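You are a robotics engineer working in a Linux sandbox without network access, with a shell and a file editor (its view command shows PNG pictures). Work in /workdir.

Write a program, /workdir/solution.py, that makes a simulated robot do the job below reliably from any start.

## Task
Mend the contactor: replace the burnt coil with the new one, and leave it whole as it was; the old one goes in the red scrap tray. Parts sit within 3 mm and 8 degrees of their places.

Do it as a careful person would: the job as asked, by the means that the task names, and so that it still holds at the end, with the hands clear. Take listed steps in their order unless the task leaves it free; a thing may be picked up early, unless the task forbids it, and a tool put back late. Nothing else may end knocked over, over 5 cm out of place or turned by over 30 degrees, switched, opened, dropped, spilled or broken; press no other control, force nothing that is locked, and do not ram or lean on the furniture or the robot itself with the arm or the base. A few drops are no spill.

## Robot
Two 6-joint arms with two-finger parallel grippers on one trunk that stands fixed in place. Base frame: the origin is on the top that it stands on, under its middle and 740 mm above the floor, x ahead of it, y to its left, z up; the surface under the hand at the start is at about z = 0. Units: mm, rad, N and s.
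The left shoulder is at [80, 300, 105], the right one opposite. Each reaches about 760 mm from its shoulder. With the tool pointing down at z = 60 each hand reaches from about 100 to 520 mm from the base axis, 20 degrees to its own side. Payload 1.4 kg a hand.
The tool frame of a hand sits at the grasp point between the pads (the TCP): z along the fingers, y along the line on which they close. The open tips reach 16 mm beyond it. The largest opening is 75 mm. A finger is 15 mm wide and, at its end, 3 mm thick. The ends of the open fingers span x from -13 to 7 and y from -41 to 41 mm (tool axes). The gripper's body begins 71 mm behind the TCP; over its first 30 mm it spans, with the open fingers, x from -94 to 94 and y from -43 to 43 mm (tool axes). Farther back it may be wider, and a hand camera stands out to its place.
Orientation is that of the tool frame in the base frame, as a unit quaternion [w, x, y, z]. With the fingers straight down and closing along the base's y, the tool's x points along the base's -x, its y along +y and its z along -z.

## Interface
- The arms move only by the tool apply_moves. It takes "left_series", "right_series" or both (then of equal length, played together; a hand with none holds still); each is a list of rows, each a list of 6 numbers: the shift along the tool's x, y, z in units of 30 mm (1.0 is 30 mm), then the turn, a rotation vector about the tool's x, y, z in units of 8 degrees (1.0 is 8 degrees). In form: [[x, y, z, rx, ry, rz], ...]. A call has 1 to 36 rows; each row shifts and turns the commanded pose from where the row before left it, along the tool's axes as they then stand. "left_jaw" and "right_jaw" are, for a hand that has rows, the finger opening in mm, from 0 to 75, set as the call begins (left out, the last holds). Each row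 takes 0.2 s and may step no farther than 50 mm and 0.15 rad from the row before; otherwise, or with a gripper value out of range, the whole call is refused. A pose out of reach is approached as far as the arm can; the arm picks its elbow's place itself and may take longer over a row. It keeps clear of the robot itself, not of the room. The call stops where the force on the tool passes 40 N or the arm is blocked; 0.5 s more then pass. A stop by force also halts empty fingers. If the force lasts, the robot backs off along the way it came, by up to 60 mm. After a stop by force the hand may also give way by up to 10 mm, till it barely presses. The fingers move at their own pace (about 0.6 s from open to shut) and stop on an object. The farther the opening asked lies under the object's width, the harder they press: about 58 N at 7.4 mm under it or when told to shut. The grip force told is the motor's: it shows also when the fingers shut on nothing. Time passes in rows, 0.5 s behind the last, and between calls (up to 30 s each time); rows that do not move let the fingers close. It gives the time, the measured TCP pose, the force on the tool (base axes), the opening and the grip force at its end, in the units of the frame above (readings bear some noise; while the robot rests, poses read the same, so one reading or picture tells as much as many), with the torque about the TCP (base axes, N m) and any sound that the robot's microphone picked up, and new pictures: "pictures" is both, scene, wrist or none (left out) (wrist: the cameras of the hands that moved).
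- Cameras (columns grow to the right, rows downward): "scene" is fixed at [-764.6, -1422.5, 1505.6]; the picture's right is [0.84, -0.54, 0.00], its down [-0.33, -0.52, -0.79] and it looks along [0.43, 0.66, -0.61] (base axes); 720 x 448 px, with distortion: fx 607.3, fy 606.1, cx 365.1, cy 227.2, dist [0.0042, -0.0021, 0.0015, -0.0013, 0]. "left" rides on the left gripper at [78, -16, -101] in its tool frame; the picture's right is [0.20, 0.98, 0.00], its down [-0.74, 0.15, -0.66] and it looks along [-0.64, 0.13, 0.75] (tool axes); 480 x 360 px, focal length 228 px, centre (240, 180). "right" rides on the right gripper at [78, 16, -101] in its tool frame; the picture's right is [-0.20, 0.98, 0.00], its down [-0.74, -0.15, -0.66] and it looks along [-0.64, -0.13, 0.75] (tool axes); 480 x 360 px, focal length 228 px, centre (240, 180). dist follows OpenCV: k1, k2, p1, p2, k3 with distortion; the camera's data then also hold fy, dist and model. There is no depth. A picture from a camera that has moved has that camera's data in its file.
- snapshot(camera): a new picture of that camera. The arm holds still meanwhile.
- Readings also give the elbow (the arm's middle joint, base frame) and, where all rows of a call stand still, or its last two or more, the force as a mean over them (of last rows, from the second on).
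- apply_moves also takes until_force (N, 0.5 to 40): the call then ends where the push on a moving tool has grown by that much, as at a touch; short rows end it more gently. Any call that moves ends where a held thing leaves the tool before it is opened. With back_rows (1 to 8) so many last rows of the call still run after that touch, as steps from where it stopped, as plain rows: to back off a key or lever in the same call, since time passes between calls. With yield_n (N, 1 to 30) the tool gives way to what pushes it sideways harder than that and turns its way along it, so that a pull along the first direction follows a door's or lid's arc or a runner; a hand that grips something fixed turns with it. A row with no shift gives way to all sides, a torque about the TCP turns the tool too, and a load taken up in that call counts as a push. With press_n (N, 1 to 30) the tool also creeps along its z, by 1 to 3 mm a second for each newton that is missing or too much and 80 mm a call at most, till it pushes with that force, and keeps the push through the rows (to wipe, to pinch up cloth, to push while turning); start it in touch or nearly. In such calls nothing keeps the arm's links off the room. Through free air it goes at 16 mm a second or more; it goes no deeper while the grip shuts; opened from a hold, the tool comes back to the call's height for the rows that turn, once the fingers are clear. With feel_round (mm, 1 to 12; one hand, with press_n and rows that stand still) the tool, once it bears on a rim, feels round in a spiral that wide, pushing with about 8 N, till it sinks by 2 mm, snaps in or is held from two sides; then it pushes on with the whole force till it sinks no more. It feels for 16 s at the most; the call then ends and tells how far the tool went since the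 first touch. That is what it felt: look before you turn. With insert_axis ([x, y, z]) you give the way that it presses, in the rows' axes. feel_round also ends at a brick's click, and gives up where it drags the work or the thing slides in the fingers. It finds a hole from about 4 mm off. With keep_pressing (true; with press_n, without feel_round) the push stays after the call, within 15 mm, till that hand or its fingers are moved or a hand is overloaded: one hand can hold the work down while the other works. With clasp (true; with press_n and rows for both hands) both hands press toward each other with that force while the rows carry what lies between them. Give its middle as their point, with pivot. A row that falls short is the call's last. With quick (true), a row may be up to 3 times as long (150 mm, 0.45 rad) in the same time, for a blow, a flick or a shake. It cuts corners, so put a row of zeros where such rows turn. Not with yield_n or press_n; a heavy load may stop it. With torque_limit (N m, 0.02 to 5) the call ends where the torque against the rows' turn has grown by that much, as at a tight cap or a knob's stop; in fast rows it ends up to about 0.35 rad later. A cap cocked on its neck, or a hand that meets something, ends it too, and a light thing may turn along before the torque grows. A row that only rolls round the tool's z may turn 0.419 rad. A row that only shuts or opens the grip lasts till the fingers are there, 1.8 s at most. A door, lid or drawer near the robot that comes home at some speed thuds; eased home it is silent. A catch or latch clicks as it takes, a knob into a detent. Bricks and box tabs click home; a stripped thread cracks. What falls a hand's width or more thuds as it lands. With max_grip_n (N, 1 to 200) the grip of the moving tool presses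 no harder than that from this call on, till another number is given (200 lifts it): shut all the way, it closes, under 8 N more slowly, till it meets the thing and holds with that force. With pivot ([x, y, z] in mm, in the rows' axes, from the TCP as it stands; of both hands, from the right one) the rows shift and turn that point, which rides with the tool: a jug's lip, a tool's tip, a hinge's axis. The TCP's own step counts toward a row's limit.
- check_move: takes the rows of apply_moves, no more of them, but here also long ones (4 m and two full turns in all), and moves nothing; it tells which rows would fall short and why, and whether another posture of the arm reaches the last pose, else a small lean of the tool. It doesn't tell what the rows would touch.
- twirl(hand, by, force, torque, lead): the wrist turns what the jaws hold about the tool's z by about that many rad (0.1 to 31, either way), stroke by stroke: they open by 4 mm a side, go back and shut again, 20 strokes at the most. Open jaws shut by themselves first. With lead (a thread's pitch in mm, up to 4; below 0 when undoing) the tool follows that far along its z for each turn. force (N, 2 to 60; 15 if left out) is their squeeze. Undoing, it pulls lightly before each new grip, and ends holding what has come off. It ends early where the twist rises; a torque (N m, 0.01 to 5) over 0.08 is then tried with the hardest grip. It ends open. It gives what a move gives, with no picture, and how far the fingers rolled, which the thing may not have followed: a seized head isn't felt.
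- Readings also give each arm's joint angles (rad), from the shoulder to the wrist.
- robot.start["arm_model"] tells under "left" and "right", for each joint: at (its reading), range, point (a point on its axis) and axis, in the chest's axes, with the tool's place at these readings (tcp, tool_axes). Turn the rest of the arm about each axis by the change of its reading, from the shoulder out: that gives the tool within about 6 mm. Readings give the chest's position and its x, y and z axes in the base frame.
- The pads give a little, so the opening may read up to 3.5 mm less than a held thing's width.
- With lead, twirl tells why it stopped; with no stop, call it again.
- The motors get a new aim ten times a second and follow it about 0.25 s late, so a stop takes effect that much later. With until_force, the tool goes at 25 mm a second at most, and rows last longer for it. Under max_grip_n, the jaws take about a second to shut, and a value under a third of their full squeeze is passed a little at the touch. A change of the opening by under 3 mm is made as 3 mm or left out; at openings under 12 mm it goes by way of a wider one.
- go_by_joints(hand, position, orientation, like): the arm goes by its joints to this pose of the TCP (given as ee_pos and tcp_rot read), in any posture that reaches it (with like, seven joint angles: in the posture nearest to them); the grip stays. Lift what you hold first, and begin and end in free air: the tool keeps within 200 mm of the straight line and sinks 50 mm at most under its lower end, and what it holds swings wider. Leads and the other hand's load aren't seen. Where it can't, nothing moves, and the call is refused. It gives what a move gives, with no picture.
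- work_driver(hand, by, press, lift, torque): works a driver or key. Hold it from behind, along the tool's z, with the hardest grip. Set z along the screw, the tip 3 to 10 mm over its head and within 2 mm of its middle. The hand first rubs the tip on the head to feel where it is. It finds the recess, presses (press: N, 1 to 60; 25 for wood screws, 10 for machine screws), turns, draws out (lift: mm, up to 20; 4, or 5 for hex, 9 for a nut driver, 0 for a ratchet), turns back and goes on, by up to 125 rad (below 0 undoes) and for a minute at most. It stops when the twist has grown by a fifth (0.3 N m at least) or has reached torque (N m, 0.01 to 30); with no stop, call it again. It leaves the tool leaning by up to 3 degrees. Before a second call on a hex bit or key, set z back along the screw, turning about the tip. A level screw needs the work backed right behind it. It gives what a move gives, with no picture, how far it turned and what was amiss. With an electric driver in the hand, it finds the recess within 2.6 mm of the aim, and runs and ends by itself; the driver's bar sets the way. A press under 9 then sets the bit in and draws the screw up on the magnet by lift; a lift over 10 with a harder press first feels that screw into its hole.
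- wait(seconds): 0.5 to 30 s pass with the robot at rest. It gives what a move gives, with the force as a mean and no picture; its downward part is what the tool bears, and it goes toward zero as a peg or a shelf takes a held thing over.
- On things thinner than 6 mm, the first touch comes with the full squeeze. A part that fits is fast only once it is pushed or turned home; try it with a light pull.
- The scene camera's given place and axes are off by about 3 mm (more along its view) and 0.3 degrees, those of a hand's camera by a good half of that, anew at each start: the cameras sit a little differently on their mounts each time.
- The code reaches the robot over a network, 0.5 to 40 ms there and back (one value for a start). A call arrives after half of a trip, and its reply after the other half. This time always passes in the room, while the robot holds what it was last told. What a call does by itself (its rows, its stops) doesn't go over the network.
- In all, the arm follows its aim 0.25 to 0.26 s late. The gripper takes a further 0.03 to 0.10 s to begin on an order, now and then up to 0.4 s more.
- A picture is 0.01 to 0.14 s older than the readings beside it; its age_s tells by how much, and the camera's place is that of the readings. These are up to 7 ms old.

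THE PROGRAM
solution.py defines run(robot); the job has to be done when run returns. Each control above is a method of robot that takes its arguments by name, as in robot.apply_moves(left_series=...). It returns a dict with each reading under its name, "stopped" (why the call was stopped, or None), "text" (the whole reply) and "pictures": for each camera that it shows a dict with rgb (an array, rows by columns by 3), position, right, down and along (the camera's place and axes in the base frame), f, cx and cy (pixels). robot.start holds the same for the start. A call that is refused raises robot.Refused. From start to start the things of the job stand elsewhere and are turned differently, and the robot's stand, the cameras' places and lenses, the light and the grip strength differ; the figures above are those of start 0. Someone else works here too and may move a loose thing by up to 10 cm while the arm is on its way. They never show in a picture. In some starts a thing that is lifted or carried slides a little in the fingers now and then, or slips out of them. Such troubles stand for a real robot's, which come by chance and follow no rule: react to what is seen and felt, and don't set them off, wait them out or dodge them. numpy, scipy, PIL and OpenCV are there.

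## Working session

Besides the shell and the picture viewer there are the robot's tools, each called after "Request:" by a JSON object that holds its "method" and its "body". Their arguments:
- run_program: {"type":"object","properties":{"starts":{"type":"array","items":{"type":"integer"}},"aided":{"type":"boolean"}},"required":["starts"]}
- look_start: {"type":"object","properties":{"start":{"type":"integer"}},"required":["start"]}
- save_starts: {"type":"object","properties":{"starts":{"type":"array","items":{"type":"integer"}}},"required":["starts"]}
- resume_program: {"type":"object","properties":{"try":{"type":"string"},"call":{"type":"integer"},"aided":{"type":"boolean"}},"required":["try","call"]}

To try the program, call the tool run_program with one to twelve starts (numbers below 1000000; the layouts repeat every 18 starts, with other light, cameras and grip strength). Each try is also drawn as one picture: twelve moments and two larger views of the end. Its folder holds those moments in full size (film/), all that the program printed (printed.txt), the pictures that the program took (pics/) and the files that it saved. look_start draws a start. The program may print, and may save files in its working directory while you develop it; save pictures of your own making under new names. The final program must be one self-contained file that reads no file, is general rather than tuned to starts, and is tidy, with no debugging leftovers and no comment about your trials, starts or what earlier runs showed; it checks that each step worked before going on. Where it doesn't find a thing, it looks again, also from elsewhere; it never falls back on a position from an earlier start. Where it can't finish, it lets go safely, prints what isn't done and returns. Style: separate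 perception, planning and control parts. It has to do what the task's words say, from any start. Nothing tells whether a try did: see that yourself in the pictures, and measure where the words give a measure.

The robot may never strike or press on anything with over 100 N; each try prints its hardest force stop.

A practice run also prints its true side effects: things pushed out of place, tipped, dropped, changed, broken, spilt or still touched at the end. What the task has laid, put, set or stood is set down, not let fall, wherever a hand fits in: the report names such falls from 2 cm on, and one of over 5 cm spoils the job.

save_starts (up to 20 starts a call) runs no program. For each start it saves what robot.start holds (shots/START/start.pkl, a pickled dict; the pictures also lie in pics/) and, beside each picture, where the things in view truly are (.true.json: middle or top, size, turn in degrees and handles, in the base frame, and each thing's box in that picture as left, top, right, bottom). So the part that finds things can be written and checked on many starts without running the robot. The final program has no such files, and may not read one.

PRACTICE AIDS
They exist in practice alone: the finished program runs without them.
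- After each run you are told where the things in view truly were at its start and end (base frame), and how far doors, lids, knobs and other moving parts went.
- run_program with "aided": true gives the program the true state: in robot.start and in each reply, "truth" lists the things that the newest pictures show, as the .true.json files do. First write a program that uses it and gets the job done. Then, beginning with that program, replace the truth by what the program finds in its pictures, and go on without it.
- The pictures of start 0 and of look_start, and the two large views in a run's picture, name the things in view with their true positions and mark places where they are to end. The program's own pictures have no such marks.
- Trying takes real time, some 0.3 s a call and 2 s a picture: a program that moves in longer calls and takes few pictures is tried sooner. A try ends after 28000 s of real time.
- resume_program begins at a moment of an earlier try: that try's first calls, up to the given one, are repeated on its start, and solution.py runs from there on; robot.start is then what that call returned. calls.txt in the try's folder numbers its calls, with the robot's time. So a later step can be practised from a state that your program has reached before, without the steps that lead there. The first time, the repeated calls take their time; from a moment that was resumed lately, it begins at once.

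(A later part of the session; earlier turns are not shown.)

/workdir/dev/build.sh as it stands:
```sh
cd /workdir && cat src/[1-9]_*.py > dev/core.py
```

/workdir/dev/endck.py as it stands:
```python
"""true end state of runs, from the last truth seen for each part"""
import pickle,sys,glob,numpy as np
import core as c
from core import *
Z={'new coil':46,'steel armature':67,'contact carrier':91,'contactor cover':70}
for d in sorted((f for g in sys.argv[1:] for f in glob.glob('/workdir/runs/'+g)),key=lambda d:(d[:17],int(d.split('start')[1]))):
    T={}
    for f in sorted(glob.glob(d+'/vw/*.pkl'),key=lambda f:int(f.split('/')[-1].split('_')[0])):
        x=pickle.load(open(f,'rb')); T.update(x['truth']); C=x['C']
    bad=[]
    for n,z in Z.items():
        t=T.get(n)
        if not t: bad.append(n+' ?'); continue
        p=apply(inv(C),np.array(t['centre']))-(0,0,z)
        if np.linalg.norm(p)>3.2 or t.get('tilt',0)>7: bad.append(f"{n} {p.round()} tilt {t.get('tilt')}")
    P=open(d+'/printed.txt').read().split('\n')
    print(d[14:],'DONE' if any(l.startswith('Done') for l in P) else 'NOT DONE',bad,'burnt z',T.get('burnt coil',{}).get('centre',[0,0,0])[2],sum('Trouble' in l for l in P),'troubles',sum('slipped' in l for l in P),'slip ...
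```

```bash
cd /workdir; sh dev/build.sh; cd dev; python unused.py; awk 'length>100{print FILENAME": "FNR}' core.py; wc -l core.py; ls; cat ../solution.py
```

```text
def run
2554 core.py
__pycache__
anchortest.py
ar
armscan.py
armscan2.py
armset.py
build.sh
core.py
core_025.py
core_026.py
core_027.py
core_028.py
core_032.py
cover_test.py
crop.py
dims.txt
drops_off.json
dry.py
ed.py
endck.py
exp1.py
exp_feel.py
exp_mast.py
exp_self.py
exp_slip.py
fallcheck.py
gather.py
grid.py
heights.py
heldcheck.py
hooks.py
huntck.py
kin.py
lg
lib.py
mont.py
old
ov.py
probe_old.py
raw.py
routeck.py
seatstats.py
shim.py
show.py
solution_shim.py
startcheck.py
state.py
stem.py
steval.py
steval2.py
steval3.py
stiff.py
stpose_a.pkl
stpose_n.pkl
strows_a.pkl
strows_n.pkl
stset.pkl
stset.py
stshow.py
sttest.py
sttest2.py
t.py
t2.py
t3.py
tr.py
trayck.py
tru.py
unused.py
vis.py
vw.py
import sys; sys.path.insert(0,'/workdir/dev')
from shim import run
```

Request:
{"method": "run_program", "body": {"starts": [109,110,119,111,112,113,114,115,116,122,123,125], "aided": true}}

```text
start 109: the program ran to its end; ended at 482 s after 271 calls; force stops 0; side effects: none; picture: runs/033_start109/film.png
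truly, at the start (base frame, mm): new coil middle [299.0, 238.0, 15.0], turned -8.0 degrees; contactor cover middle [300.0, 50.0, 70.0], turned -90.0 degrees; red scrap tray top [320.0, -220.0, 3.0], turned -90.0 degrees; red scrap tray middle [320.0, -220.0, 20.0], turned -90.0 degrees; contactor leaflet middle [544.0, 97.0, 133.0], turned -91.0 degrees; parts box middle [620.0, -420.0, 25.0], turned -96.0 degrees
truly, at the end (base frame, mm): contact carrier middle [300.0, 51.0, 91.0], turned -90.0 degrees; contactor cover middle [300.0, 50.0, 70.0], turned -90.0 degrees; burnt coil middle [321.0, -220.0, 18.0], turned -1.0 degrees; red scrap tray top [320.0, -220.0, 3.0], turned -90.0 degrees; red scrap tray middle [320.0, -220.0, 20.0], turned -90.0 degrees; parts box middle [620.0, -420.0, 25.0], turned -96.0 degrees
Done: the contactor is whole with its new coil, the burnt one is in the scrap tray.
calls 271 time 482 cpu 119

start 110: the program ran to its end; ended at 536 s after 286 calls; force stops 0; side effects: none; picture: runs/033_start110/film.png
truly, at the start (base frame, mm): new coil middle [165.0, 163.0, 15.0], turned 65.0 degrees; contact carrier middle [350.0, 100.0, 91.0], turned -90.0 degrees; contactor cover middle [350.0, 100.0, 70.0], turned -90.0 degrees; red scrap tray top [370.0, -170.0, 3.0], turned -90.0 degrees; red scrap tray middle [370.0, -170.0, 20.0], turned -90.0 degrees; contactor leaflet middle [580.0, 220.0, 133.0], turned -96.0 degrees; parts box middle [670.0, -370.0, 25.0], turned -96.0 degrees
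truly, at the end (base frame, mm): contact carrier middle [351.0, 99.0, 91.0], turned -90.0 degrees; contactor cover middle [350.0, 100.0, 70.0], turned -90.0 degrees; burnt coil middle [371.0, -211.0, 18.0], turned 1.0 degrees; red scrap tray top [370.0, -176.0, 3.0], turned -90.0 degrees; red scrap tray middle [370.0, -176.0, 20.0], turned -90.0 degrees; contactor leaflet middle [580.0, 220.0, 133.0], turned -96.0 degrees
Trouble: the burnt coil does not show where it should.
Done: the contactor is whole with its new coil, the burnt one is in the scrap tray.
calls 286 time 536 cpu 139

start 119: the program ran to its end; ended at 794 s after 412 calls; force stops 0; side effects: none; picture: runs/033_start119/film.png
truly, at the start (base frame, mm): new coil middle [302.0, 33.0, 15.0], turned 118.0 degrees; contactor cover middle [200.0, -200.0, 70.0], turned -90.0 degrees; red scrap tray top [220.0, -470.0, 3.0], turned -90.0 degrees; contactor leaflet middle [455.0, -173.0, 133.0], turned -91.0 degrees; red scrap tray middle [220.0, -470.0, 20.0], turned -90.0 degrees; parts box middle [520.0, -670.0, 25.0], turned -96.0 degrees; duct cover middle [820.0, 150.0, 123.0], turned 90.0 degrees
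truly, at the end (base frame, mm): steel armature middle [201.0, -200.0, 67.0], turned -90.0 degrees; contact carrier middle [201.0, -201.0, 91.0], turned -90.0 degrees; contactor cover middle [200.0, -200.0, 70.0], turned -90.0 degrees; burnt coil middle [226.0, -472.0, 18.0], turned -178.0 degrees; red scrap tray top [216.0, -470.0, 3.0], turned -89.0 degrees; red scrap tray middle [216.0, -470.0, 20.0], turned -89.0 degrees; contactor leaflet middle [455.0, -173.0, 133.0], turned -91.0 degrees; parts box middle [520.0, -670.0, 25.0], turned -96.0 degrees
Trouble: the armature slipped out of the fingers.
Trouble: the fingers met something on their way round the armature.
Trouble: the armature does not show where it should.
Trouble: the cover slipped out of the fingers.
Done: the contactor is whole with its new coil, the burnt one is in the scrap tray.
calls 412 time 794 cpu 218

start 111: the program ran to its end; ended at 486 s after 256 calls; force stops 0; side effects: none; picture: runs/033_start111/film.png
truly, at the start (base frame, mm): new coil middle [231.0, 180.0, 15.0], turned -43.0 degrees; contact carrier middle [300.0, 50.0, 91.0], turned -90.0 degrees; contactor cover middle [300.0, 50.0, 70.0], turned -90.0 degrees; red scrap tray top [320.0, -220.0, 3.0], turned -90.0 degrees; red scrap tray middle [320.0, -220.0, 20.0], turned -90.0 degrees; parts box middle [620.0, -420.0, 25.0], turned -96.0 degrees; contactor leaflet middle [535.0, -32.0, 133.0], turned -86.0 degrees
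truly, at the end (base frame, mm): contact carrier middle [301.0, 49.0, 91.0], turned -90.0 degrees; contactor cover middle [300.0, 50.0, 70.0], turned -90.0 degrees; burnt coil middle [319.0, -221.0, 18.0], turned 0.0 degrees; red scrap tray top [320.0, -220.0, 3.0], turned -90.0 degrees; red scrap tray middle [320.0, -220.0, 20.0], turned -90.0 degrees; parts box middle [620.0, -420.0, 25.0], turned -96.0 degrees
Done: the contactor is whole with its new coil, the burnt one is in the scrap tray.
calls 256 time 486 cpu 121

start 112: the program ran to its end; ended at 530 s after 294 calls; force stops 0; side effects: none; picture: runs/033_start112/film.png
truly, at the start (base frame, mm): new coil middle [272.0, 71.0, 15.0], turned 152.0 degrees; contact carrier middle [250.0, -100.0, 91.0], turned -90.0 degrees; contactor cover middle [250.0, -100.0, 70.0], turned -90.0 degrees; red scrap tray top [270.0, -370.0, 3.0], turned -90.0 degrees; red scrap tray middle [270.0, -370.0, 20.0], turned -90.0 degrees; contactor leaflet middle [497.0, -126.0, 133.0], turned -89.0 degrees; parts box middle [570.0, -570.0, 25.0], turned -96.0 degrees
truly, at the end (base frame, mm): contact carrier middle [251.0, -99.0, 91.0], turned -90.0 degrees; contactor cover middle [250.0, -100.0, 70.0], turned -91.0 degrees; burnt coil middle [269.0, -370.0, 18.0], turned -180.0 degrees; red scrap tray top [270.0, -370.0, 3.0], turned -90.0 degrees; red scrap tray middle [270.0, -370.0, 20.0], turned -90.0 degrees; contactor leaflet middle [497.0, -126.0, 133.0], turned -89.0 degrees; parts box middle [570.0, -570.0, 25.0], turned -96.0 degrees
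Trouble: the scrap tray has been moved.
Done: the contactor is whole with its new coil, the burnt one is in the scrap tray.
calls 294 time 530 cpu 135

start 113: the program ran to its end; ended at 699 s after 334 calls; force stops 0; side effects: none; picture: runs/033_start113/film.png
truly, at the start (base frame, mm): new coil middle [231.0, -16.0, 15.0], turned 168.0 degrees; contact carrier middle [300.0, -150.0, 91.0], turned -90.0 degrees; contactor cover middle [300.0, -150.0, 70.0], turned -90.0 degrees; red scrap tray top [320.0, -420.0, 3.0], turned -90.0 degrees; red scrap tray middle [320.0, -420.0, 20.0], turned -90.0 degrees; contactor leaflet middle [529.0, -67.0, 133.0], turned -84.0 degrees; parts box middle [620.0, -620.0, 25.0], turned -96.0 degrees
truly, at the end (base frame, mm): new coil middle [301.0, -150.0, 46.0], turned 90.0 degrees; steel armature middle [301.0, -149.0, 67.0], turned 90.0 degrees; contact carrier middle [302.0, -149.0, 91.0], turned -90.0 degrees; contactor cover middle [303.0, -56.0, 35.0], turned -90.0 degrees; burnt coil middle [320.0, -420.0, 18.0], turned -180.0 degrees; red scrap tray top [320.0, -420.0, 3.0], turned -90.0 degrees; red scrap tray middle [320.0, -420.0, 20.0], turned -90.0 degrees
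Trouble: the armature slipped out of the fingers.
Trouble: the cover slipped out of the fingers.
Trouble: no hand can take the cover to the bench.
Trouble: no hand can take the cover to the bench.
Trouble: no hand can take the cover to the bench.
Trouble: no hand can take the cover to the bench.
Trouble: no hand can take the cover to the bench.
Not done: cover to the contactor
calls 334 time 699 cpu 243

start 114: the program ran to its end; ended at 502 s after 274 calls; force stops 0; side effects: none; picture: runs/033_start114/film.png
truly, at the start (base frame, mm): new coil middle [230.0, 217.0, 15.0], turned -135.0 degrees; contact carrier middle [300.0, 50.0, 91.0], turned -90.0 degrees; contactor cover middle [300.0, 50.0, 70.0], turned -90.0 degrees; red scrap tray top [320.0, -220.0, 3.0], turned -90.0 degrees; red scrap tray middle [320.0, -220.0, 20.0], turned -90.0 degrees; parts box middle [620.0, -420.0, 25.0], turned -96.0 degrees; contactor leaflet middle [543.0, 8.0, 133.0], turned -84.0 degrees
truly, at the end (base frame, mm): contact carrier middle [300.0, 50.0, 91.0], turned -90.0 degrees; contactor cover middle [300.0, 50.0, 70.0], turned -90.0 degrees; burnt coil middle [319.0, -220.0, 18.0], turned 1.0 degrees; red scrap tray top [320.0, -220.0, 3.0], turned -90.0 degrees; red scrap tray middle [320.0, -220.0, 20.0], turned -90.0 degrees; parts box middle [620.0, -420.0, 25.0], turned -96.0 degrees
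Done: the contactor is whole with its new coil, the burnt one is in the scrap tray.
calls 274 time 502 cpu 137

start 115: the program ran to its end; ended at 501 s after 266 calls; force stops 0; side effects: none; picture: runs/033_start115/film.png
truly, at the start (base frame, mm): new coil middle [20.0, 88.0, 15.0], turned -23.0 degrees; contact carrier middle [200.0, -50.0, 91.0], turned -90.0 degrees; contactor cover middle [200.0, -50.0, 70.0], turned -90.0 degrees; red scrap tray top [220.0, -320.0, 3.0], turned -90.0 degrees; red scrap tray middle [220.0, -320.0, 20.0], turned -90.0 degrees; contactor leaflet middle [461.0, -98.0, 133.0], turned -93.0 degrees; parts box middle [520.0, -520.0, 25.0], turned -96.0 degrees; spray bottle middle [730.0, 50.0, 255.0], turned 90.0 degrees; duct cover middle [820.0, 300.0, 123.0], turned 90.0 degrees
truly, at the end (base frame, mm): new coil middle [200.0, -49.0, 46.0], turned 90.0 degrees; steel armature middle [200.0, -49.0, 67.0], turned -90.0 degrees; contact carrier middle [200.0, -49.0, 91.0], turned -90.0 degrees; contactor cover middle [200.0, -50.0, 70.0], turned -90.0 degrees; burnt coil middle [218.0, -320.0, 18.0], turned -179.0 degrees; red scrap tray top [220.0, -320.0, 3.0], turned -90.0 degrees; red scrap tray middle [220.0, -320.0, 20.0], turned -90.0 degrees; parts box middle [520.0, -520.0, 25.0], turned -96.0 degrees; contactor leaflet middle [461.0, -98.0, 133.0], turned -93.0 degrees
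Done: the contactor is whole with its new coil, the burnt one is in the scrap tray.
calls 266 time 500 cpu 128

start 116: the program ran to its end; ended at 532 s after 309 calls; force stops 0; side effects: none; picture: runs/033_start116/film.png
truly, at the start (base frame, mm): new coil middle [114.0, -54.0, 15.0], turned 103.0 degrees; contact carrier middle [247.0, -106.0, 91.0], turned -45.0 degrees; contactor cover middle [247.0, -106.0, 70.0], turned -45.0 degrees; red scrap tray top [453.0, -283.0, 3.0], turned -45.0 degrees; red scrap tray middle [453.0, -283.0, 20.0], turned -45.0 degrees; spray bottle middle [552.0, 339.0, 255.0], turned 135.0 degrees; duct cover middle [438.0, 580.0, 123.0], turned 135.0 degrees; contactor leaflet middle [467.0, 36.0, 133.0], turned -43.0 degrees; spray bottle trigger middle [577.0, 313.0, 345.0], turned to -0.0 degrees (shut 0.0, open 20.0); parts box middle [806.0, -212.0, 25.0], turned -51.0 degrees
truly, at the end (base frame, mm): new coil middle [248.0, -106.0, 46.0], turned 135.0 degrees; contact carrier middle [248.0, -106.0, 91.0], turned -45.0 degrees; contactor cover middle [247.0, -106.0, 70.0], turned -45.0 degrees; burnt coil middle [452.0, -284.0, 18.0], turned -134.0 degrees; red scrap tray top [453.0, -283.0, 3.0], turned -45.0 degrees; red scrap tray middle [453.0, -283.0, 20.0], turned -45.0 degrees; spray bottle middle [552.0, 339.0, 255.0], turned 135.0 degrees; spray bottle trigger middle [577.0, 313.0, 345.0], turned to -0.0 degrees (shut 0.0, open 20.0)
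truly, parts that move: spray bottle trigger turns from 0 (shut) to 20 (open) degrees: -0 at the start, -0 to -0 on the way, -0 at the end
Trouble: the armature slipped out of the fingers.
Done: the contactor is whole with its new coil, the burnt one is in the scrap tray.
calls 309 time 532 cpu 142

start 122: the program ran to its end; ended at 530 s after 311 calls; force stops 0; side effects: none; picture: runs/033_start122/film.png
truly, at the start (base frame, mm): new coil middle [55.0, -72.0, 15.0], turned 133.0 degrees; contact carrier middle [283.0, -71.0, 91.0], turned -45.0 degrees; contactor cover middle [283.0, -71.0, 70.0], turned -45.0 degrees; red scrap tray top [488.0, -247.0, 3.0], turned -45.0 degrees; red scrap tray middle [488.0, -247.0, 20.0], turned -45.0 degrees; spray bottle middle [587.0, 375.0, 255.0], turned 135.0 degrees; contactor leaflet middle [468.0, 84.0, 133.0], turned -44.0 degrees; spray bottle trigger middle [613.0, 349.0, 345.0], turned to -0.0 degrees (shut 0.0, open 20.0); duct cover middle [474.0, 615.0, 123.0], turned 135.0 degrees; insulated screwdriver middle [799.0, 332.0, 133.0], turned 147.0 degrees
truly, at the end (base frame, mm): new coil middle [284.0, -71.0, 46.0], turned 135.0 degrees; contact carrier middle [283.0, -70.0, 91.0], turned -45.0 degrees; contactor cover middle [283.0, -71.0, 70.0], turned -45.0 degrees; burnt coil middle [488.0, -250.0, 18.0], turned -135.0 degrees; red scrap tray top [488.0, -247.0, 3.0], turned -45.0 degrees; duct cover middle [474.0, 615.0, 123.0], turned 135.0 degrees; red scrap tray middle [488.0, -247.0, 20.0], turned -45.0 degrees; spray bottle middle [587.0, 375.0, 255.0], turned 135.0 degrees; contactor leaflet middle [468.0, 84.0, 133.0], turned -44.0 degrees; spray bottle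 trigger middle [613.0, 349.0, 345.0], turned to -0.0 degrees (shut 0.0, open 20.0)
truly, parts that move: spray bottle trigger turns from 0 (shut) to 20 (open) degrees: -0 at the start, -0 to -0 on the way, -0 at the end
Done: the contactor is whole with its new coil, the burnt one is in the scrap tray.
calls 311 time 530 cpu 133

start 123: the program ran to its end; ended at 509 s after 282 calls; force stops 0; side effects: none; picture: runs/033_start123/film.png
truly, at the start (base frame, mm): new coil middle [134.0, -40.0, 15.0], turned 139.0 degrees; contactor cover middle [200.0, -200.0, 70.0], turned -90.0 degrees; red scrap tray top [220.0, -470.0, 3.0], turned -90.0 degrees; contactor leaflet middle [432.0, -140.0, 133.0], turned -94.0 degrees; red scrap tray middle [220.0, -470.0, 20.0], turned -90.0 degrees; parts box middle [520.0, -670.0, 25.0], turned -96.0 degrees; duct cover middle [820.0, 150.0, 123.0], turned 90.0 degrees
truly, at the end (base frame, mm): new coil middle [201.0, -200.0, 46.0], turned 90.0 degrees; contactor cover middle [200.0, -200.0, 70.0], turned -90.0 degrees; burnt coil middle [225.0, -471.0, 18.0], turned 180.0 degrees; red scrap tray top [220.0, -470.0, 3.0], turned -90.0 degrees; red scrap tray middle [220.0, -470.0, 20.0], turned -90.0 degrees; contactor leaflet middle [432.0, -140.0, 133.0], turned -94.0 degrees; parts box middle [520.0, -670.0, 25.0], turned -96.0 degrees
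Trouble: the cover slipped out of the fingers.
Done: the contactor is whole with its new coil, the burnt one is in the scrap tray.
calls 282 time 509 cpu 145

start 125: the program ran to its end; ended at 483 s after 274 calls; force stops 0; side effects: none; picture: runs/033_start125/film.png
truly, at the start (base frame, mm): new coil middle [109.0, 67.0, 15.0], turned 179.0 degrees; contact carrier middle [212.0, -71.0, 91.0], turned -45.0 degrees; contactor cover middle [212.0, -71.0, 70.0], turned -45.0 degrees; red scrap tray top [417.0, -247.0, 3.0], turned -45.0 degrees; red scrap tray middle [417.0, -247.0, 20.0], turned -45.0 degrees; spray bottle middle [516.0, 375.0, 255.0], turned 135.0 degrees; contactor leaflet middle [448.0, 49.0, 133.0], turned -46.0 degrees; duct cover middle [403.0, 615.0, 123.0], turned 135.0 degrees; parts box middle [771.0, -177.0, 25.0], turned -51.0 degrees
truly, at the end (base frame, mm): new coil middle [213.0, -71.0, 46.0], turned 135.0 degrees; contact carrier middle [213.0, -70.0, 91.0], turned -45.0 degrees; contactor cover middle [212.0, -71.0, 70.0], turned -45.0 degrees; burnt coil middle [417.0, -250.0, 18.0], turned -135.0 degrees; red scrap tray top [417.0, -247.0, 3.0], turned -45.0 degrees; red scrap tray middle [417.0, -247.0, 20.0], turned -45.0 degrees; spray bottle middle [516.0, 375.0, 255.0], turned 135.0 degrees; contactor leaflet middle [448.0, 49.0, 133.0], turned -46.0 degrees
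Done: the contactor is whole with its new coil, the burnt one is in the scrap tray.
calls 274 time 483 cpu 123
```

```bash
cd /workdir/dev; cp core.py core_033.py; export OMP_NUM_THREADS=1 OPENBLAS_NUM_THREADS=1; python endck.py '033_*'; wc -l ../runs/033_start113/log.txt; grep -n -i "trouble\|slipped" ../runs/033_start113/log.txt; df -h /workdir | tail -1
```

```text
033_start109 DONE [] burnt z 18.0 0 troubles 0 slips
033_start110 DONE [] burnt z 18.0 1 troubles 0 slips
033_start111 DONE [] burnt z 18.0 0 troubles 0 slips
033_start112 DONE [] burnt z 18.0 1 troubles 0 slips
033_start113 NOT DONE ['contactor cover [  3.  94. -35.] tilt 87'] burnt z 18.0 7 troubles 2 slips
033_start114 DONE [] burnt z 18.0 0 troubles 0 slips
033_start115 DONE [] burnt z 18.0 0 troubles 0 slips
033_start116 DONE [] burnt z 18.0 1 troubles 1 slips
033_start119 DONE [] burnt z 18.0 4 troubles 2 slips
033_start122 DONE [] burnt z 18.0 0 troubles 0 slips
033_start123 DONE [] burnt z 18.0 1 troubles 1 slips
033_start125 DONE [] burnt z 18.0 0 troubles 0 slips
969 ../runs/033_start113/log.txt
214:[ 81 t 159.2]          TROUBLE Trouble('the armature slipped out of the fingers')
773:[277 t 519.4]            TROUBLE Trouble('the cover slipped out of the fingers')
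807:[286 t 529.9]          TROUBLE Trouble('no hand can take the cover to the bench')
842:[296 t 565.9]          TROUBLE Trouble('no hand can take the cover to the bench')
877:[306 t 597.5]          TROUBLE Trouble('no hand can take the cover to the bench')
912:[316 t 632.2]          TROUBLE Trouble('no hand can take the cover to the bench')
949:[328 t 672.4]          TROUBLE Trouble('no hand can take the cover to the bench')
/dev/vda        252G  7.3G   74G   9% /
```

```bash
cd /workdir/src; wc -l *; cat 3_planning.py
```

```text
   527 1_geometry.py
   879 2_perception.py
   455 3_planning.py
   272 4_control.py
   421 5_job.py
  2554 total


# =============================================================================
# Planning
# =============================================================================

# pose: that of the tool in the part's frame; width: that of the part between the fingers.
Grip = namedtuple('Grip', 'cost pose width')
# target: the pose in which the part is to be left; place: what it is then in or on.
Plan = namedtuple('Plan', 'cost hand grip target place')


def ranked(options):
    """The possible ones of some grips or plans, cheapest first."""
    return sorted((option for option in options if option.cost < np.inf), key=lambda o: o.cost)


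# ---- keeping clear

def gaps(points, bodies, exact=False):
    """For each point, a lower bound on its distance from the nearest of some bodies."""
    points = np.asarray(points, np.float32)
    least = np.full(points.shape[:-1], np.inf, np.float32)
    for body in bodies:
        local = apply(inv(body.pose).astype(np.float32), points.reshape(-1, 3)).T
        for planes in body.shape.planes if exact else body.shape.bulk:
            gap = (planes[:, :3] @ local + planes[:, 3:]).max(0) - body.slack
            least = np.minimum(least, gap.reshape(least.shape))
    return least


@lru_cache
def hand_outline(opening, fine=False):
    """Balls (x, y, z, radius in the tool frame) that outline a hand."""
    points = [np.unique(gripper_shape(opening).corners, axis=0),
              lattice((-90, -46, -64), (8, 46, -64), 12 if fine else 33)]
    if fine:
        z, far, *faces = np.transpose(FINGER[::-1])
        points.append([(x, side * (opening / 2 + np.interp(level, z, y)), level)
                       for level, y, side in product(range(16, -60, -4), faces, (-1, 1))
                       for x in np.linspace(np.interp(level, z, far), 7, 6)])
    balls = [(80, 0, -105, 30), (40, 0, -112, 20), (-44, 0, -120, 42), (-44, 0, -170, 45)]
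    return np.r_[np.pad(np.vstack(points), ((0, 0), (0, 1))), balls]


def clearance(arm, joints, outline, bodies):
    """How far the hand and the forearm stay from some bodies, and from the bench."""
    tool, points, _ = arm.chain(joints)
    share = np.linspace(0, 1, 5)[:, None]
    forearm = points[..., 2:3, :] * (1 - share) + points[..., 3:4, :] * share
    centres = np.concatenate([apply(tool, outline[:, :3]), forearm], -2)
    radii = np.r_[outline[:, 3], [45] * 5]
    return (gaps(centres, bodies) - radii).min(-1), (centres[..., 2] - radii).min(-1)


def between(knots, count):
    """Evenly spaced postures on the straight pieces between knots (the second last axis)."""
    share = np.arange(1, count + 1)[:, None] / count
    pieces = knots[..., :-1, None, :] * (1 - share) + knots[..., 1:, None, :] * share
    return np.concatenate([knots[..., :1, :], pieces.reshape(knots.shape[:-2] + (-1, 6))], -2)


def detours(arm, start, goal):
    """Pairs of postures to pass through: over the straight way, at various heights."""
    line = between(np.array([start, goal]), 4)
    tools = arm.tool(line)
    low, high = sorted(tools[[0, -1], 2, 3])
    levels = np.array([low + 25, high, high + 20, high + 50])
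    joints, room = arm.solve(np.array([[raised(tool, level - tool[2, 3]) for level in levels]
                                       for tool in tools]))
    stops = [(i, joints[i, j]) for i, j in np.argwhere(room > .02)]
    return np.array([line[[1, 3]]] + [(a, b) for (i, a), (j, b) in product(stops, stops) if i < j])


def route(arm, start, goal, outline, bodies, cruise, laden):
    """A path of postures that keeps clear of some bodies, and at a cruising height over the bench.

    A load is carried no higher than need be."""
    def cheapest(vias):
        ends = np.ones((len(vias), 1, 1))
        paths = between(np.concatenate([ends * start, vias, ends * goal], 1), 12)
        clear, height = clearance(arm, paths, outline, bodies)
        steps = (np.linalg.norm(np.diff(arm.tool(paths)[..., :3, 3], axis=1), axis=2)
                 + 60 * np.linalg.norm(np.diff(paths, axis=1), axis=2))
        toll = (1 + (np.maximum(0, 32 - clear) / 9) ** 2
                + (np.maximum(0, cruise - height) / 12) ** 2 + laden * (height / 70) ** 2)
        best = (steps * np.maximum(toll[:, 1:], toll[:, :-1])).sum(1).argmin()
        return vias[best], paths[best], clear[best], height[best], np.cumsum(np.r_[0, steps[best]])

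    vias, random = detours(arm, start, goal), np.random.default_rng(0)
    for spread in (.3, .25, .2, .15, .1, .07, .05, .03):
        best, path, clear, height, way = cheapest(vias)
        clear = np.minimum(clear, height)
        wanted = np.minimum(clear[0] + way / 5, clear[-1] + (way[-1] - way) / 5).clip(max=24)
        too_high = laden and height.max() > height[[0, -1]].max() + 35
        if (clear >= wanted - 2).all() and not too_high:
            break
        shaken = best + spread * random.normal(size=(60, 2, 6)) * (1, 1, 1, 1, .5, 1)
        vias = np.r_[best[None], shaken.clip(*(arm.limits + (.06, -.06)).T)]
    if clear.min() < min(6, clear[0] - 4, clear[-1] - 4):
        raise Trouble('there is no clear way for the arm')
    return path


# ---- grips

def jaw_gap(width):
    """The opening with which the fingers go round something of that width."""
    return int(min(75, width + 18))


# For each axis of a part, the turn that makes fingers which close along y close along that axis.
ACROSS = {'x': rot([0, 0, np.pi / 2]), 'y': np.eye(3), 'z': rot([np.pi / 2, 0, 0])}


def usual_grips(name, for_contactor):
    """Grips from above on an upright part. A coil on the bench may be held either way."""
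    part = PARTS[name]
    faces = part.faces[:2 if 'coil' in name and not for_contactor else 1]
    best = 5 if name == 'cover' else 15   # the tilt from which the camera sees past the part
    return [Grip(abs(tilt - best) / 12, pose(ACROSS[axis], (0, 0, part.grip))
                 @ pointing_down(0, *np.radians([way, tilt])), width)
            for (axis, width, _), way, tilt in product(faces, (0, 180), range(0, 41, 5))]


@lru_cache
def pinches(name):
    """Grips on a part from all round and of all depths. The more of the pads bears, the better."""
    shape, grips = SHAPES[name], []
    part, pad = [Body(shape, slack=0)], lattice((-28, 0, -13), (7, 0, 16), 2)
    pad = pad[pad[:, 0] > np.interp(pad[:, 2], *np.transpose(FINGER[::-1])[:2])]
    tries = np.array([pointing_down(0, *np.radians([way, tilt])) @ upright(-2, 0, depth - 16)
                      for way, tilt in product((0, 180), range(0, 360, 6))
                      for depth in range(-18, 19, 3)])
    for axis, width, middle in PARTS[name].faces:
        tools, outline = pose(ACROSS[axis], middle) @ tries, hand_outline(jaw_gap(width - 12), True)
        areas = np.min([4 * (gaps(apply(tools, pad + (0, y, 0)), part, True) < 0).sum(1)
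                        for y in (1 - width / 2, width / 2 - 1)], 0)
        clear = (gaps(apply(tools, outline[:, :3]), part, True) - outline[:, 3]).min(1)
        masses = apply(inv(tools), shape.mass_centre[None])[:, 0]
        levers = np.linalg.norm(masses - (2, 0, 8), axis=1)
        grips += [Grip(2 + (400 + 10 * lever) / area + 10 / (80 - width), tool, width)
                  for tool, area, lever, free in zip(tools, areas, levers, clear > 2)
                  if free and area > 45]
    return grips


def cramp(name, grip, frame, bodies=()):
    """What it costs if the hand slants much, or has little room on its way down to a part."""
    tool, outline = frame @ grip.pose, hand_outline(jaw_gap(grip.width), True)
    tilt = np.pi - slant(tool)
    if tilt > 1:
        return np.inf
    points, foot = apply(tool, outline[:, :3]), SHAPES[name].levels(frame)[0]
    clear = (points[:, 2] - outline[:, 3]).min() - foot * (foot < 6)
    if bodies and clear > 2:
        way = [points, *(apply(backed(tool, back), outline[:, :3]) for back in (6, 14, 25))]
        clear = min(clear, (gaps(way, bodies, True) - outline[:, 3]).min() + 1)
    return 2 * tilt ** 2 + 15 / clear if clear > 2 else np.inf


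def leaned(name, stance, grip):
    """A stance, or a pose that drops gently into it, if that spares the hand much slant."""
    shape, tool = SHAPES[name], stance @ grip.pose
    axis, excess = -np.sign(tool[2, 0]) * tool[:3, 1], np.pi - slant(tool) - .55
    if not .15 < excess < 1.1 or abs(axis[2]) > .2:
        return stance
    return shape.resting(rot(min(excess, .6 * shape.tipping(stance, axis)) * axis) @ stance[:3, :3])


def leaving(name, grip, stance):
    """What it costs to leave a part in a stance from a grip."""
    frame = leaned(name, stance, grip)
    return cramp(name, grip, frame) + 3 * np.linalg.norm(frame[2, :3] - stance[2, :3])


@lru_cache
def righting_grips(name):
    """For each stance of a part, grips that bring it nearer to upright, with all cost to come."""
    grips, stances = pinches(name), SHAPES[name].stances
    taking = np.array([[6 + grip.cost + cramp(name, grip, stance, [Body(SHAPES[name], stance)])
                        for grip in grips] for stance in stances])
    leave = np.array([[leaving(name, grip, stance) for grip in grips] for stance in stances])
    ahead = np.r_[0, [np.inf] * (len(stances) - 1)]
    for _ in range(4):
        totals = taking + (leave + ahead[:, None]).min(0)
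        ahead[1:] = totals[1:].min(1)
    return [ranked(grip._replace(cost=cost) for grip, cost in zip(grips, row)) for row in totals]


def distinct(plans, count):
    """For each hand, the first few of some plans whose grips differ in more than depth."""
    kinds = {}
    for plan in plans:
        turn = tuple((3 * plan.grip.pose[:3, :3]).round().ravel())
        kinds.setdefault(plan.hand, {}).setdefault(turn, plan)
    return [plan for kind in kinds.values() for plan in list(kind.values())[:count]]


def open_height(name, frame, tool):
    """How far over a tool pose its open fingers are well clear of a part."""
    return SHAPES[name].levels(frame)[1] - tool[2, 3] + 42


def likeliest_seat(misses):
    """How far off its seeming place a seat most likely is, given the offsets that missed it.

    The pictures tell least about x, as the camera looks that way."""
    offsets = grid(.5, 12)

    def catches(tries):
        errors = (np.reshape(tries, (-1, 1, 3)) - offsets)[..., :2]
        return .8 * np.exp(-(errors / 1.15) ** 4).prod(2)

    odds = bell(offsets, 0, (1, .6, 1)) + .3 * bell(offsets, 0, (3.5, 1.2, 1))
    return offsets[(catches(offsets) @ (odds * (1 - catches(misses)).prod(0))).argmax()]


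class Planner:
    """Chooses hands, grips, places and ways."""

    def __init__(self, world, hands):
        self.world, self.hands = world, hands
        self.random = np.random.default_rng(0)
        self.whim = 0   # by how much costs are shaken, so that what has failed is not repeated
        self.refused = {side: [] for side in hands}   # tool poses that a hand cannot be taken to

    def _shaken(self, cost):
        return cost + self.whim * self.random.random(np.shape(cost))

    def obstacles(self, hand, *but, resting=False):
        """What a hand has to keep clear of; the other arm is where it is, or at rest."""
        bodies = self.world.bodies(*but) + [Body(MAST, slack=6), Body(FEET, slack=5)]
        for other in self.hands.values():
            if other is not hand:
                bodies += other.bodies(35, self.rest(other) if resting else None)
        return bodies

    # ---- postures and ways

    @staticmethod
    def rest(hand):
        """The posture in which an arm is out of the way."""
        position = hand.arm.foot + (150, 105 * HANDS[hand.side], 185)
        return hand.arm.solve(pointing_down(position, 0, .35))[0]

    @staticmethod
    def lookout(hand, inward):
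        """The posture from which a hand's camera looks over the bench, turned inward."""
        side = HANDS[hand.side]
        position = hand.arm.foot + (170 * np.cos(inward / 4), -side * 170 * np.sin(inward / 4), 185)
        return hand.arm.solve(pointing_down(position, -side * inward, .3))[0]

    def viewpoints(self, point):
        """Hands and postures from which a camera sees a point well: best first, no two alike."""
        found, chosen, point = [], [], np.array([*point[:2], 20])
        spots = list(product((250, 310, 400, 520), (.2, .45, .7, .95), (-1, -.5, 0, .5, 1)))
        for hand in self.hands.values():
            bearing = np.arctan2(*(point - hand.arm.foot)[1::-1])
            bodies, lens = self.obstacles(hand, resting=True), hand.mount[:3, 3]
            for distance, pitch, swing in spots:
                eye = point - distance * pointing_down(point, bearing + swing, pitch)[:3, 2]
                tool = pointing_down(eye, bearing + swing, pitch - .35) @ upright(*-lens)
                joints, room = hand.arm.solve(tool)
                clear, height = clearance(hand.arm, joints, hand_outline(75), bodies)
                if room > .05 and clear > 20 and height > 110:
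                    hidden = gaps(np.linspace(eye, point, 30)[:-4], self.world.bodies()).min() < 0
                    cost = self._shaken(distance / 70 + pitch + 3 * hidden)
                    found.append((cost, hand, joints, eye))
        for _, hand, joints, eye in sorted(found, key=lambda item: item[0]):
            if all(np.linalg.norm(eye - other) > 130 for _, _, other in chosen):
                chosen.append((hand, joints, eye))
        return [(hand, joints) for hand, joints, _ in chosen]

    def route(self, hand, goal, start=None):
        outline = hand_outline(round(hand.opening))
        if hand.load:
            load = apply(hand.load_pose, lattice(SHAPES[hand.load].low, SHAPES[hand.load].high, 35))
            outline = np.r_[outline, np.pad(load, ((0, 0), (0, 1)))]
        cruise = 130 if self.world.lost else 58
        return route(hand.arm, hand.joints if start is None else start, goal, outline,
                     self.obstacles(hand), cruise, bool(hand.load))

    def lift(self, name, frame, place):
        """How far a part at some pose has to rise to be clear of a place."""
        level = {'contactor': self.world.contactor(name).shape.high[2] + 15, 'scrap tray': 65}
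        return max(30, level.get(place, 0) - SHAPES[name].levels(frame)[0])

    def escape(self, hand):
        """How far a laden hand has to rise for its load to be clear of what is under it."""
        name, frame = hand.load, hand.held_pose
        level = {'contactor': self.world.contactor().shape.high[2] + 15, 'scrap tray': 65}
        return level.get(self.world.place_of(name, frame), 30) - SHAPES[name].levels(frame)[0]

    def hover(self, name, frame, grip, place):
        """How high over its grip on a part the hand comes and goes."""
        return max(self.lift(name, frame, place), open_height(name, frame, frame @ grip.pose))

    def dip(self, name, frame, grip, place):
        """The tool poses on the way down to a grip on a part, and up again."""
        height = self.hover(name, frame, grip, place)
        return [backed(frame @ grip.pose, back) for back in (height, 0, height)]

    def refuse(self, hand, tool):
        self.refused[hand.side].append(tool)

    # ---- grips and places

    def strain(self, hand, name, grips, frames, place):
        """For each grip and each pose of a part, how awkward it is there; inf where impossible."""
        tools = frames @ np.array([grip.pose for grip in grips])[:, None]
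        height = min(self.hover(name, frames[0], grip, place) for grip in grips) + 8
        joints, room = hand.arm.solve(np.array([tools, raised(tools, height)]))
        cost, usable = np.full(tools.shape[:2], np.inf), room.min(0) > .03
        for refused in self.refused[hand.side]:
            usable &= np.abs((tools - refused) * (100, 100, 100, 1)).max((2, 3)) > 12
        if usable.any():
            joints, room = joints[:, usable], room[:, usable].min(0)
            bodies = self.obstacles(hand, name, *{place} & {'contactor'}, resting=True)
            opening = jaw_gap(min(grip.width for grip in grips))
            outline = hand_outline(opening, fine=place == 'scrap tray')
            clear = clearance(hand.arm, joints, outline, bodies)[0].min(0)
            reach = np.linalg.norm(tools[usable, :2, 3] - hand.arm.foot[:2], axis=1)
            cost[usable] = np.where(clear > 2, (
                10 * np.maximum(0, .25 - room) + np.maximum(0, 30 - clear) ** 2 / 120
                + np.abs(joints[0, :, 5]) / 2 + np.abs(reach - 290) / 100
                + np.maximum(0, 210 - reach) / 20), np.inf)
        return cost

    def options(self, name, grips, frames, place):
        """The hands and grips that can serve one of some poses, as plans, best first."""
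        plans = []
        for hand in self.hands.values() if grips else ():
            for grip, costs in zip(grips, self.strain(hand, name, grips, frames, place)):
                cost = self._shaken(grip.cost + costs.min())
                plans.append(Plan(cost, hand, grip, frames[costs.argmin()], place))
        return ranked(plans)

    def targets(self, name, place):
        """The upright poses in which a part may be left at a place, and what each costs."""
        if place == 'bench':
            return self.spots(name)
        if place == 'contactor':
            frames = self.world.seat(name) @ turns((0, 180) if 'coil' in name else (0,))
            return frames, np.zeros(len(frames))
        frames = np.array([upright(x, 0, TRAY_FLOOR) @ turn
                           for x, turn in product((-22, 0, 22), turns(range(0, 360, 30)))])
        return self.world.pose(place) @ frames, np.abs(frames[:, 0, 3]) / 20

    def spots(self, name):
        """Free poses for a part on the bench round the contactor, and what each costs."""
        middle = self.world.calibration.contactor[:3, 3]
        places = middle + grid(30, 11)
        distance = np.linalg.norm(places - middle, axis=1)
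        bodies = self.world.bodies(name) + [Body(MAST, slack=70), Body(FEET, slack=25)]
        free = gaps(places + (0, 0, 5), bodies, True) - np.hypot(*SHAPES[name].high[:2])
        cost = distance / 100 + np.maximum(0, 45 - free) / 15
        for other in set(self.world.loose) & set(PARTS) - {name}:
            apart = np.linalg.norm(places - self.world.loose[other][:3, 3], axis=1)
            cost += np.maximum(0, (170 if other == 'new coil' else 120) - apart) / 10
        if 'leaflet' in self.world.loose:
            ways = np.linspace(middle, places, 9)[3:] + (0, 0, 60)
            cost += np.maximum(0, 70 - gaps(ways, [self.world.body('leaflet')]).min(0)) / 15
        for point in self.world.shunned:
            cost += np.maximum(0, 110 - np.linalg.norm(places - point, axis=1)) / 5
        margin = distance / 13 - 6   # far from the contactor, a hand knows less well where it is
        keep = np.flatnonzero((free > margin) & (distance < 330) & (places[:, 0] > 60))
        headings = turns(range(0, 360, 30))
        frames = [upright(*place) @ turn for place, turn in product(places[keep], headings)]
        return np.array(frames).reshape(-1, 4, 4), np.repeat(cost[keep], len(headings))

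    def setdowns(self, name, pickups, stance, place='bench', onward=()):
        """Plans that follow some pickups by laying the part at a place in a stance.

        If onward plans are given, one of their grips has to be able to take it from there."""
        places, costs = self.targets(name, place)
        plans = []
        if onward and len(places):
            costs = costs + 5 + np.min([
                plan.cost + self.strain(plan.hand, name, [plan.grip], places @ stance, place)[0]
                for plan in distinct(onward, 3)], 0)
        places, costs = places[costs < np.inf], costs[costs < np.inf]
        for pickup in distinct(pickups, 8) if len(places) else ():
            if sum(plan.hand is pickup.hand for plan in ranked(plans)) < 4:
                frames = places @ leaned(name, stance, pickup.grip)
                strain = self.strain(pickup.hand, name, [pickup.grip], frames, place)[0]
                total = self._shaken(pickup.cost) + self._shaken(costs) + strain
                for _ in range(2):
                    target = frames[total.argmin()]
                    plans.append(pickup._replace(cost=total.min(), target=target, place=place))
                    total[np.linalg.norm(frames[:, :3, 3] - target[:3, 3], axis=1) < 70] = np.inf
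        return ranked(plans)

    def deliveries(self, name, place):
        """Plans that take an upright part to a place, or on the bench to where that is easier."""
        source, plans, onward = self.world.place_of(name), [], ()
        pickups = self.options(name, usual_grips(name, source == 'contactor'),
                               self.world.pose(name)[None], source)
        if place != 'bench':
            frames, costs = self.targets(name, place)
            grips = usual_grips(name, place == 'contactor')
            for pickup in pickups:
                if pickup.grip.width in [grip.width for grip in grips]:
                    total = costs + self.strain(pickup.hand, name, [pickup.grip], frames, place)[0]
                    plans.append(pickup._replace(cost=pickup.cost + total.min(),
                                                 target=frames[total.argmin()], place=place))
            onward = self.options(name, grips, frames, place)[:1]
            if not onward or min([plan.cost for plan in plans], default=np.inf) < 13:
                return ranked(plans)
        return ranked(plans + self.setdowns(name, pickups, np.eye(4), onward=onward))

    def rightings(self, name, pickups, place):
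        """Plans that follow some pickups by standing the part upright on the bench, or a step
        nearer to that. In the scrap tray it may lie any way up."""
        branches, plans = [], []
        for lying, (stance, grips) in enumerate(zip(SHAPES[name].stances, righting_grips(name))):
            usable = ranked(plan._replace(cost=plan.cost + leaving(name, plan.grip, stance))
                            for plan in pickups)
            if usable and (not lying or place == 'scrap tray'):
                branches.append((usable[0].cost, usable, stance, place, ()))
            elif usable and grips:
                onward = [Plan(grip.cost, hand, grip, None, place)
                          for grip, hand in product(grips, self.hands.values())]
                branches.append((usable[0].cost + grips[0].cost, usable, stance, place, onward))
        for bound, *branch in sorted(branches, key=lambda branch: branch[0]):
            if not plans or bound < plans[0].cost:
                plans = ranked(plans + self.setdowns(name, *branch))
        return plans

    def transfers(self, name, place):
        """Plans for taking a part to the 'bench', 'scrap tray' or 'contactor', or toward it."""
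        world, frame = self.world, self.world.pose(name)
        stands = world.over_seat(name) or not world.astray(name)
        plans = self.deliveries(name, place) if stands else []
        if plans or name in world.seated:
            return plans
        near = [body._replace(slack=min(body.slack, 2)) for body in world.bodies(name)
                if gaps([frame[:3, 3]], [body])[0] < 160]
        near.append(Body(SHAPES[name], frame))
        grips = ranked(grip._replace(cost=grip.cost + cramp(name, grip, frame, near))
                       for grip in usual_grips(name, True) + pinches(name))
        pickups = self.options(name, grips, frame[None], world.place_of(name))
        return (place == 'scrap tray' and self.rightings(name, pickups, place)
                or self.rightings(name, pickups, 'bench'))

    def unloadings(self, hand):
        """Plans for putting what a hand holds on the bench, or in the tray if it is scrap.

        At worst the fingertips touch down a little before it does."""
        grips = [Grip(3 * back, inv(hand.load_pose) @ upright(z=-back), hand.load_width)
                 for back in (0, 6, 12)]
        pickups = [Plan(grip.cost, hand, grip, None, None) for grip in grips]
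        scrap = hand.load == 'burnt coil' and 'scrap tray' in self.world.loose
        return [plan for place in ['scrap tray'] * scrap + ['bench']
                for plan in self.rightings(hand.load, pickups, place)[:6]]
```

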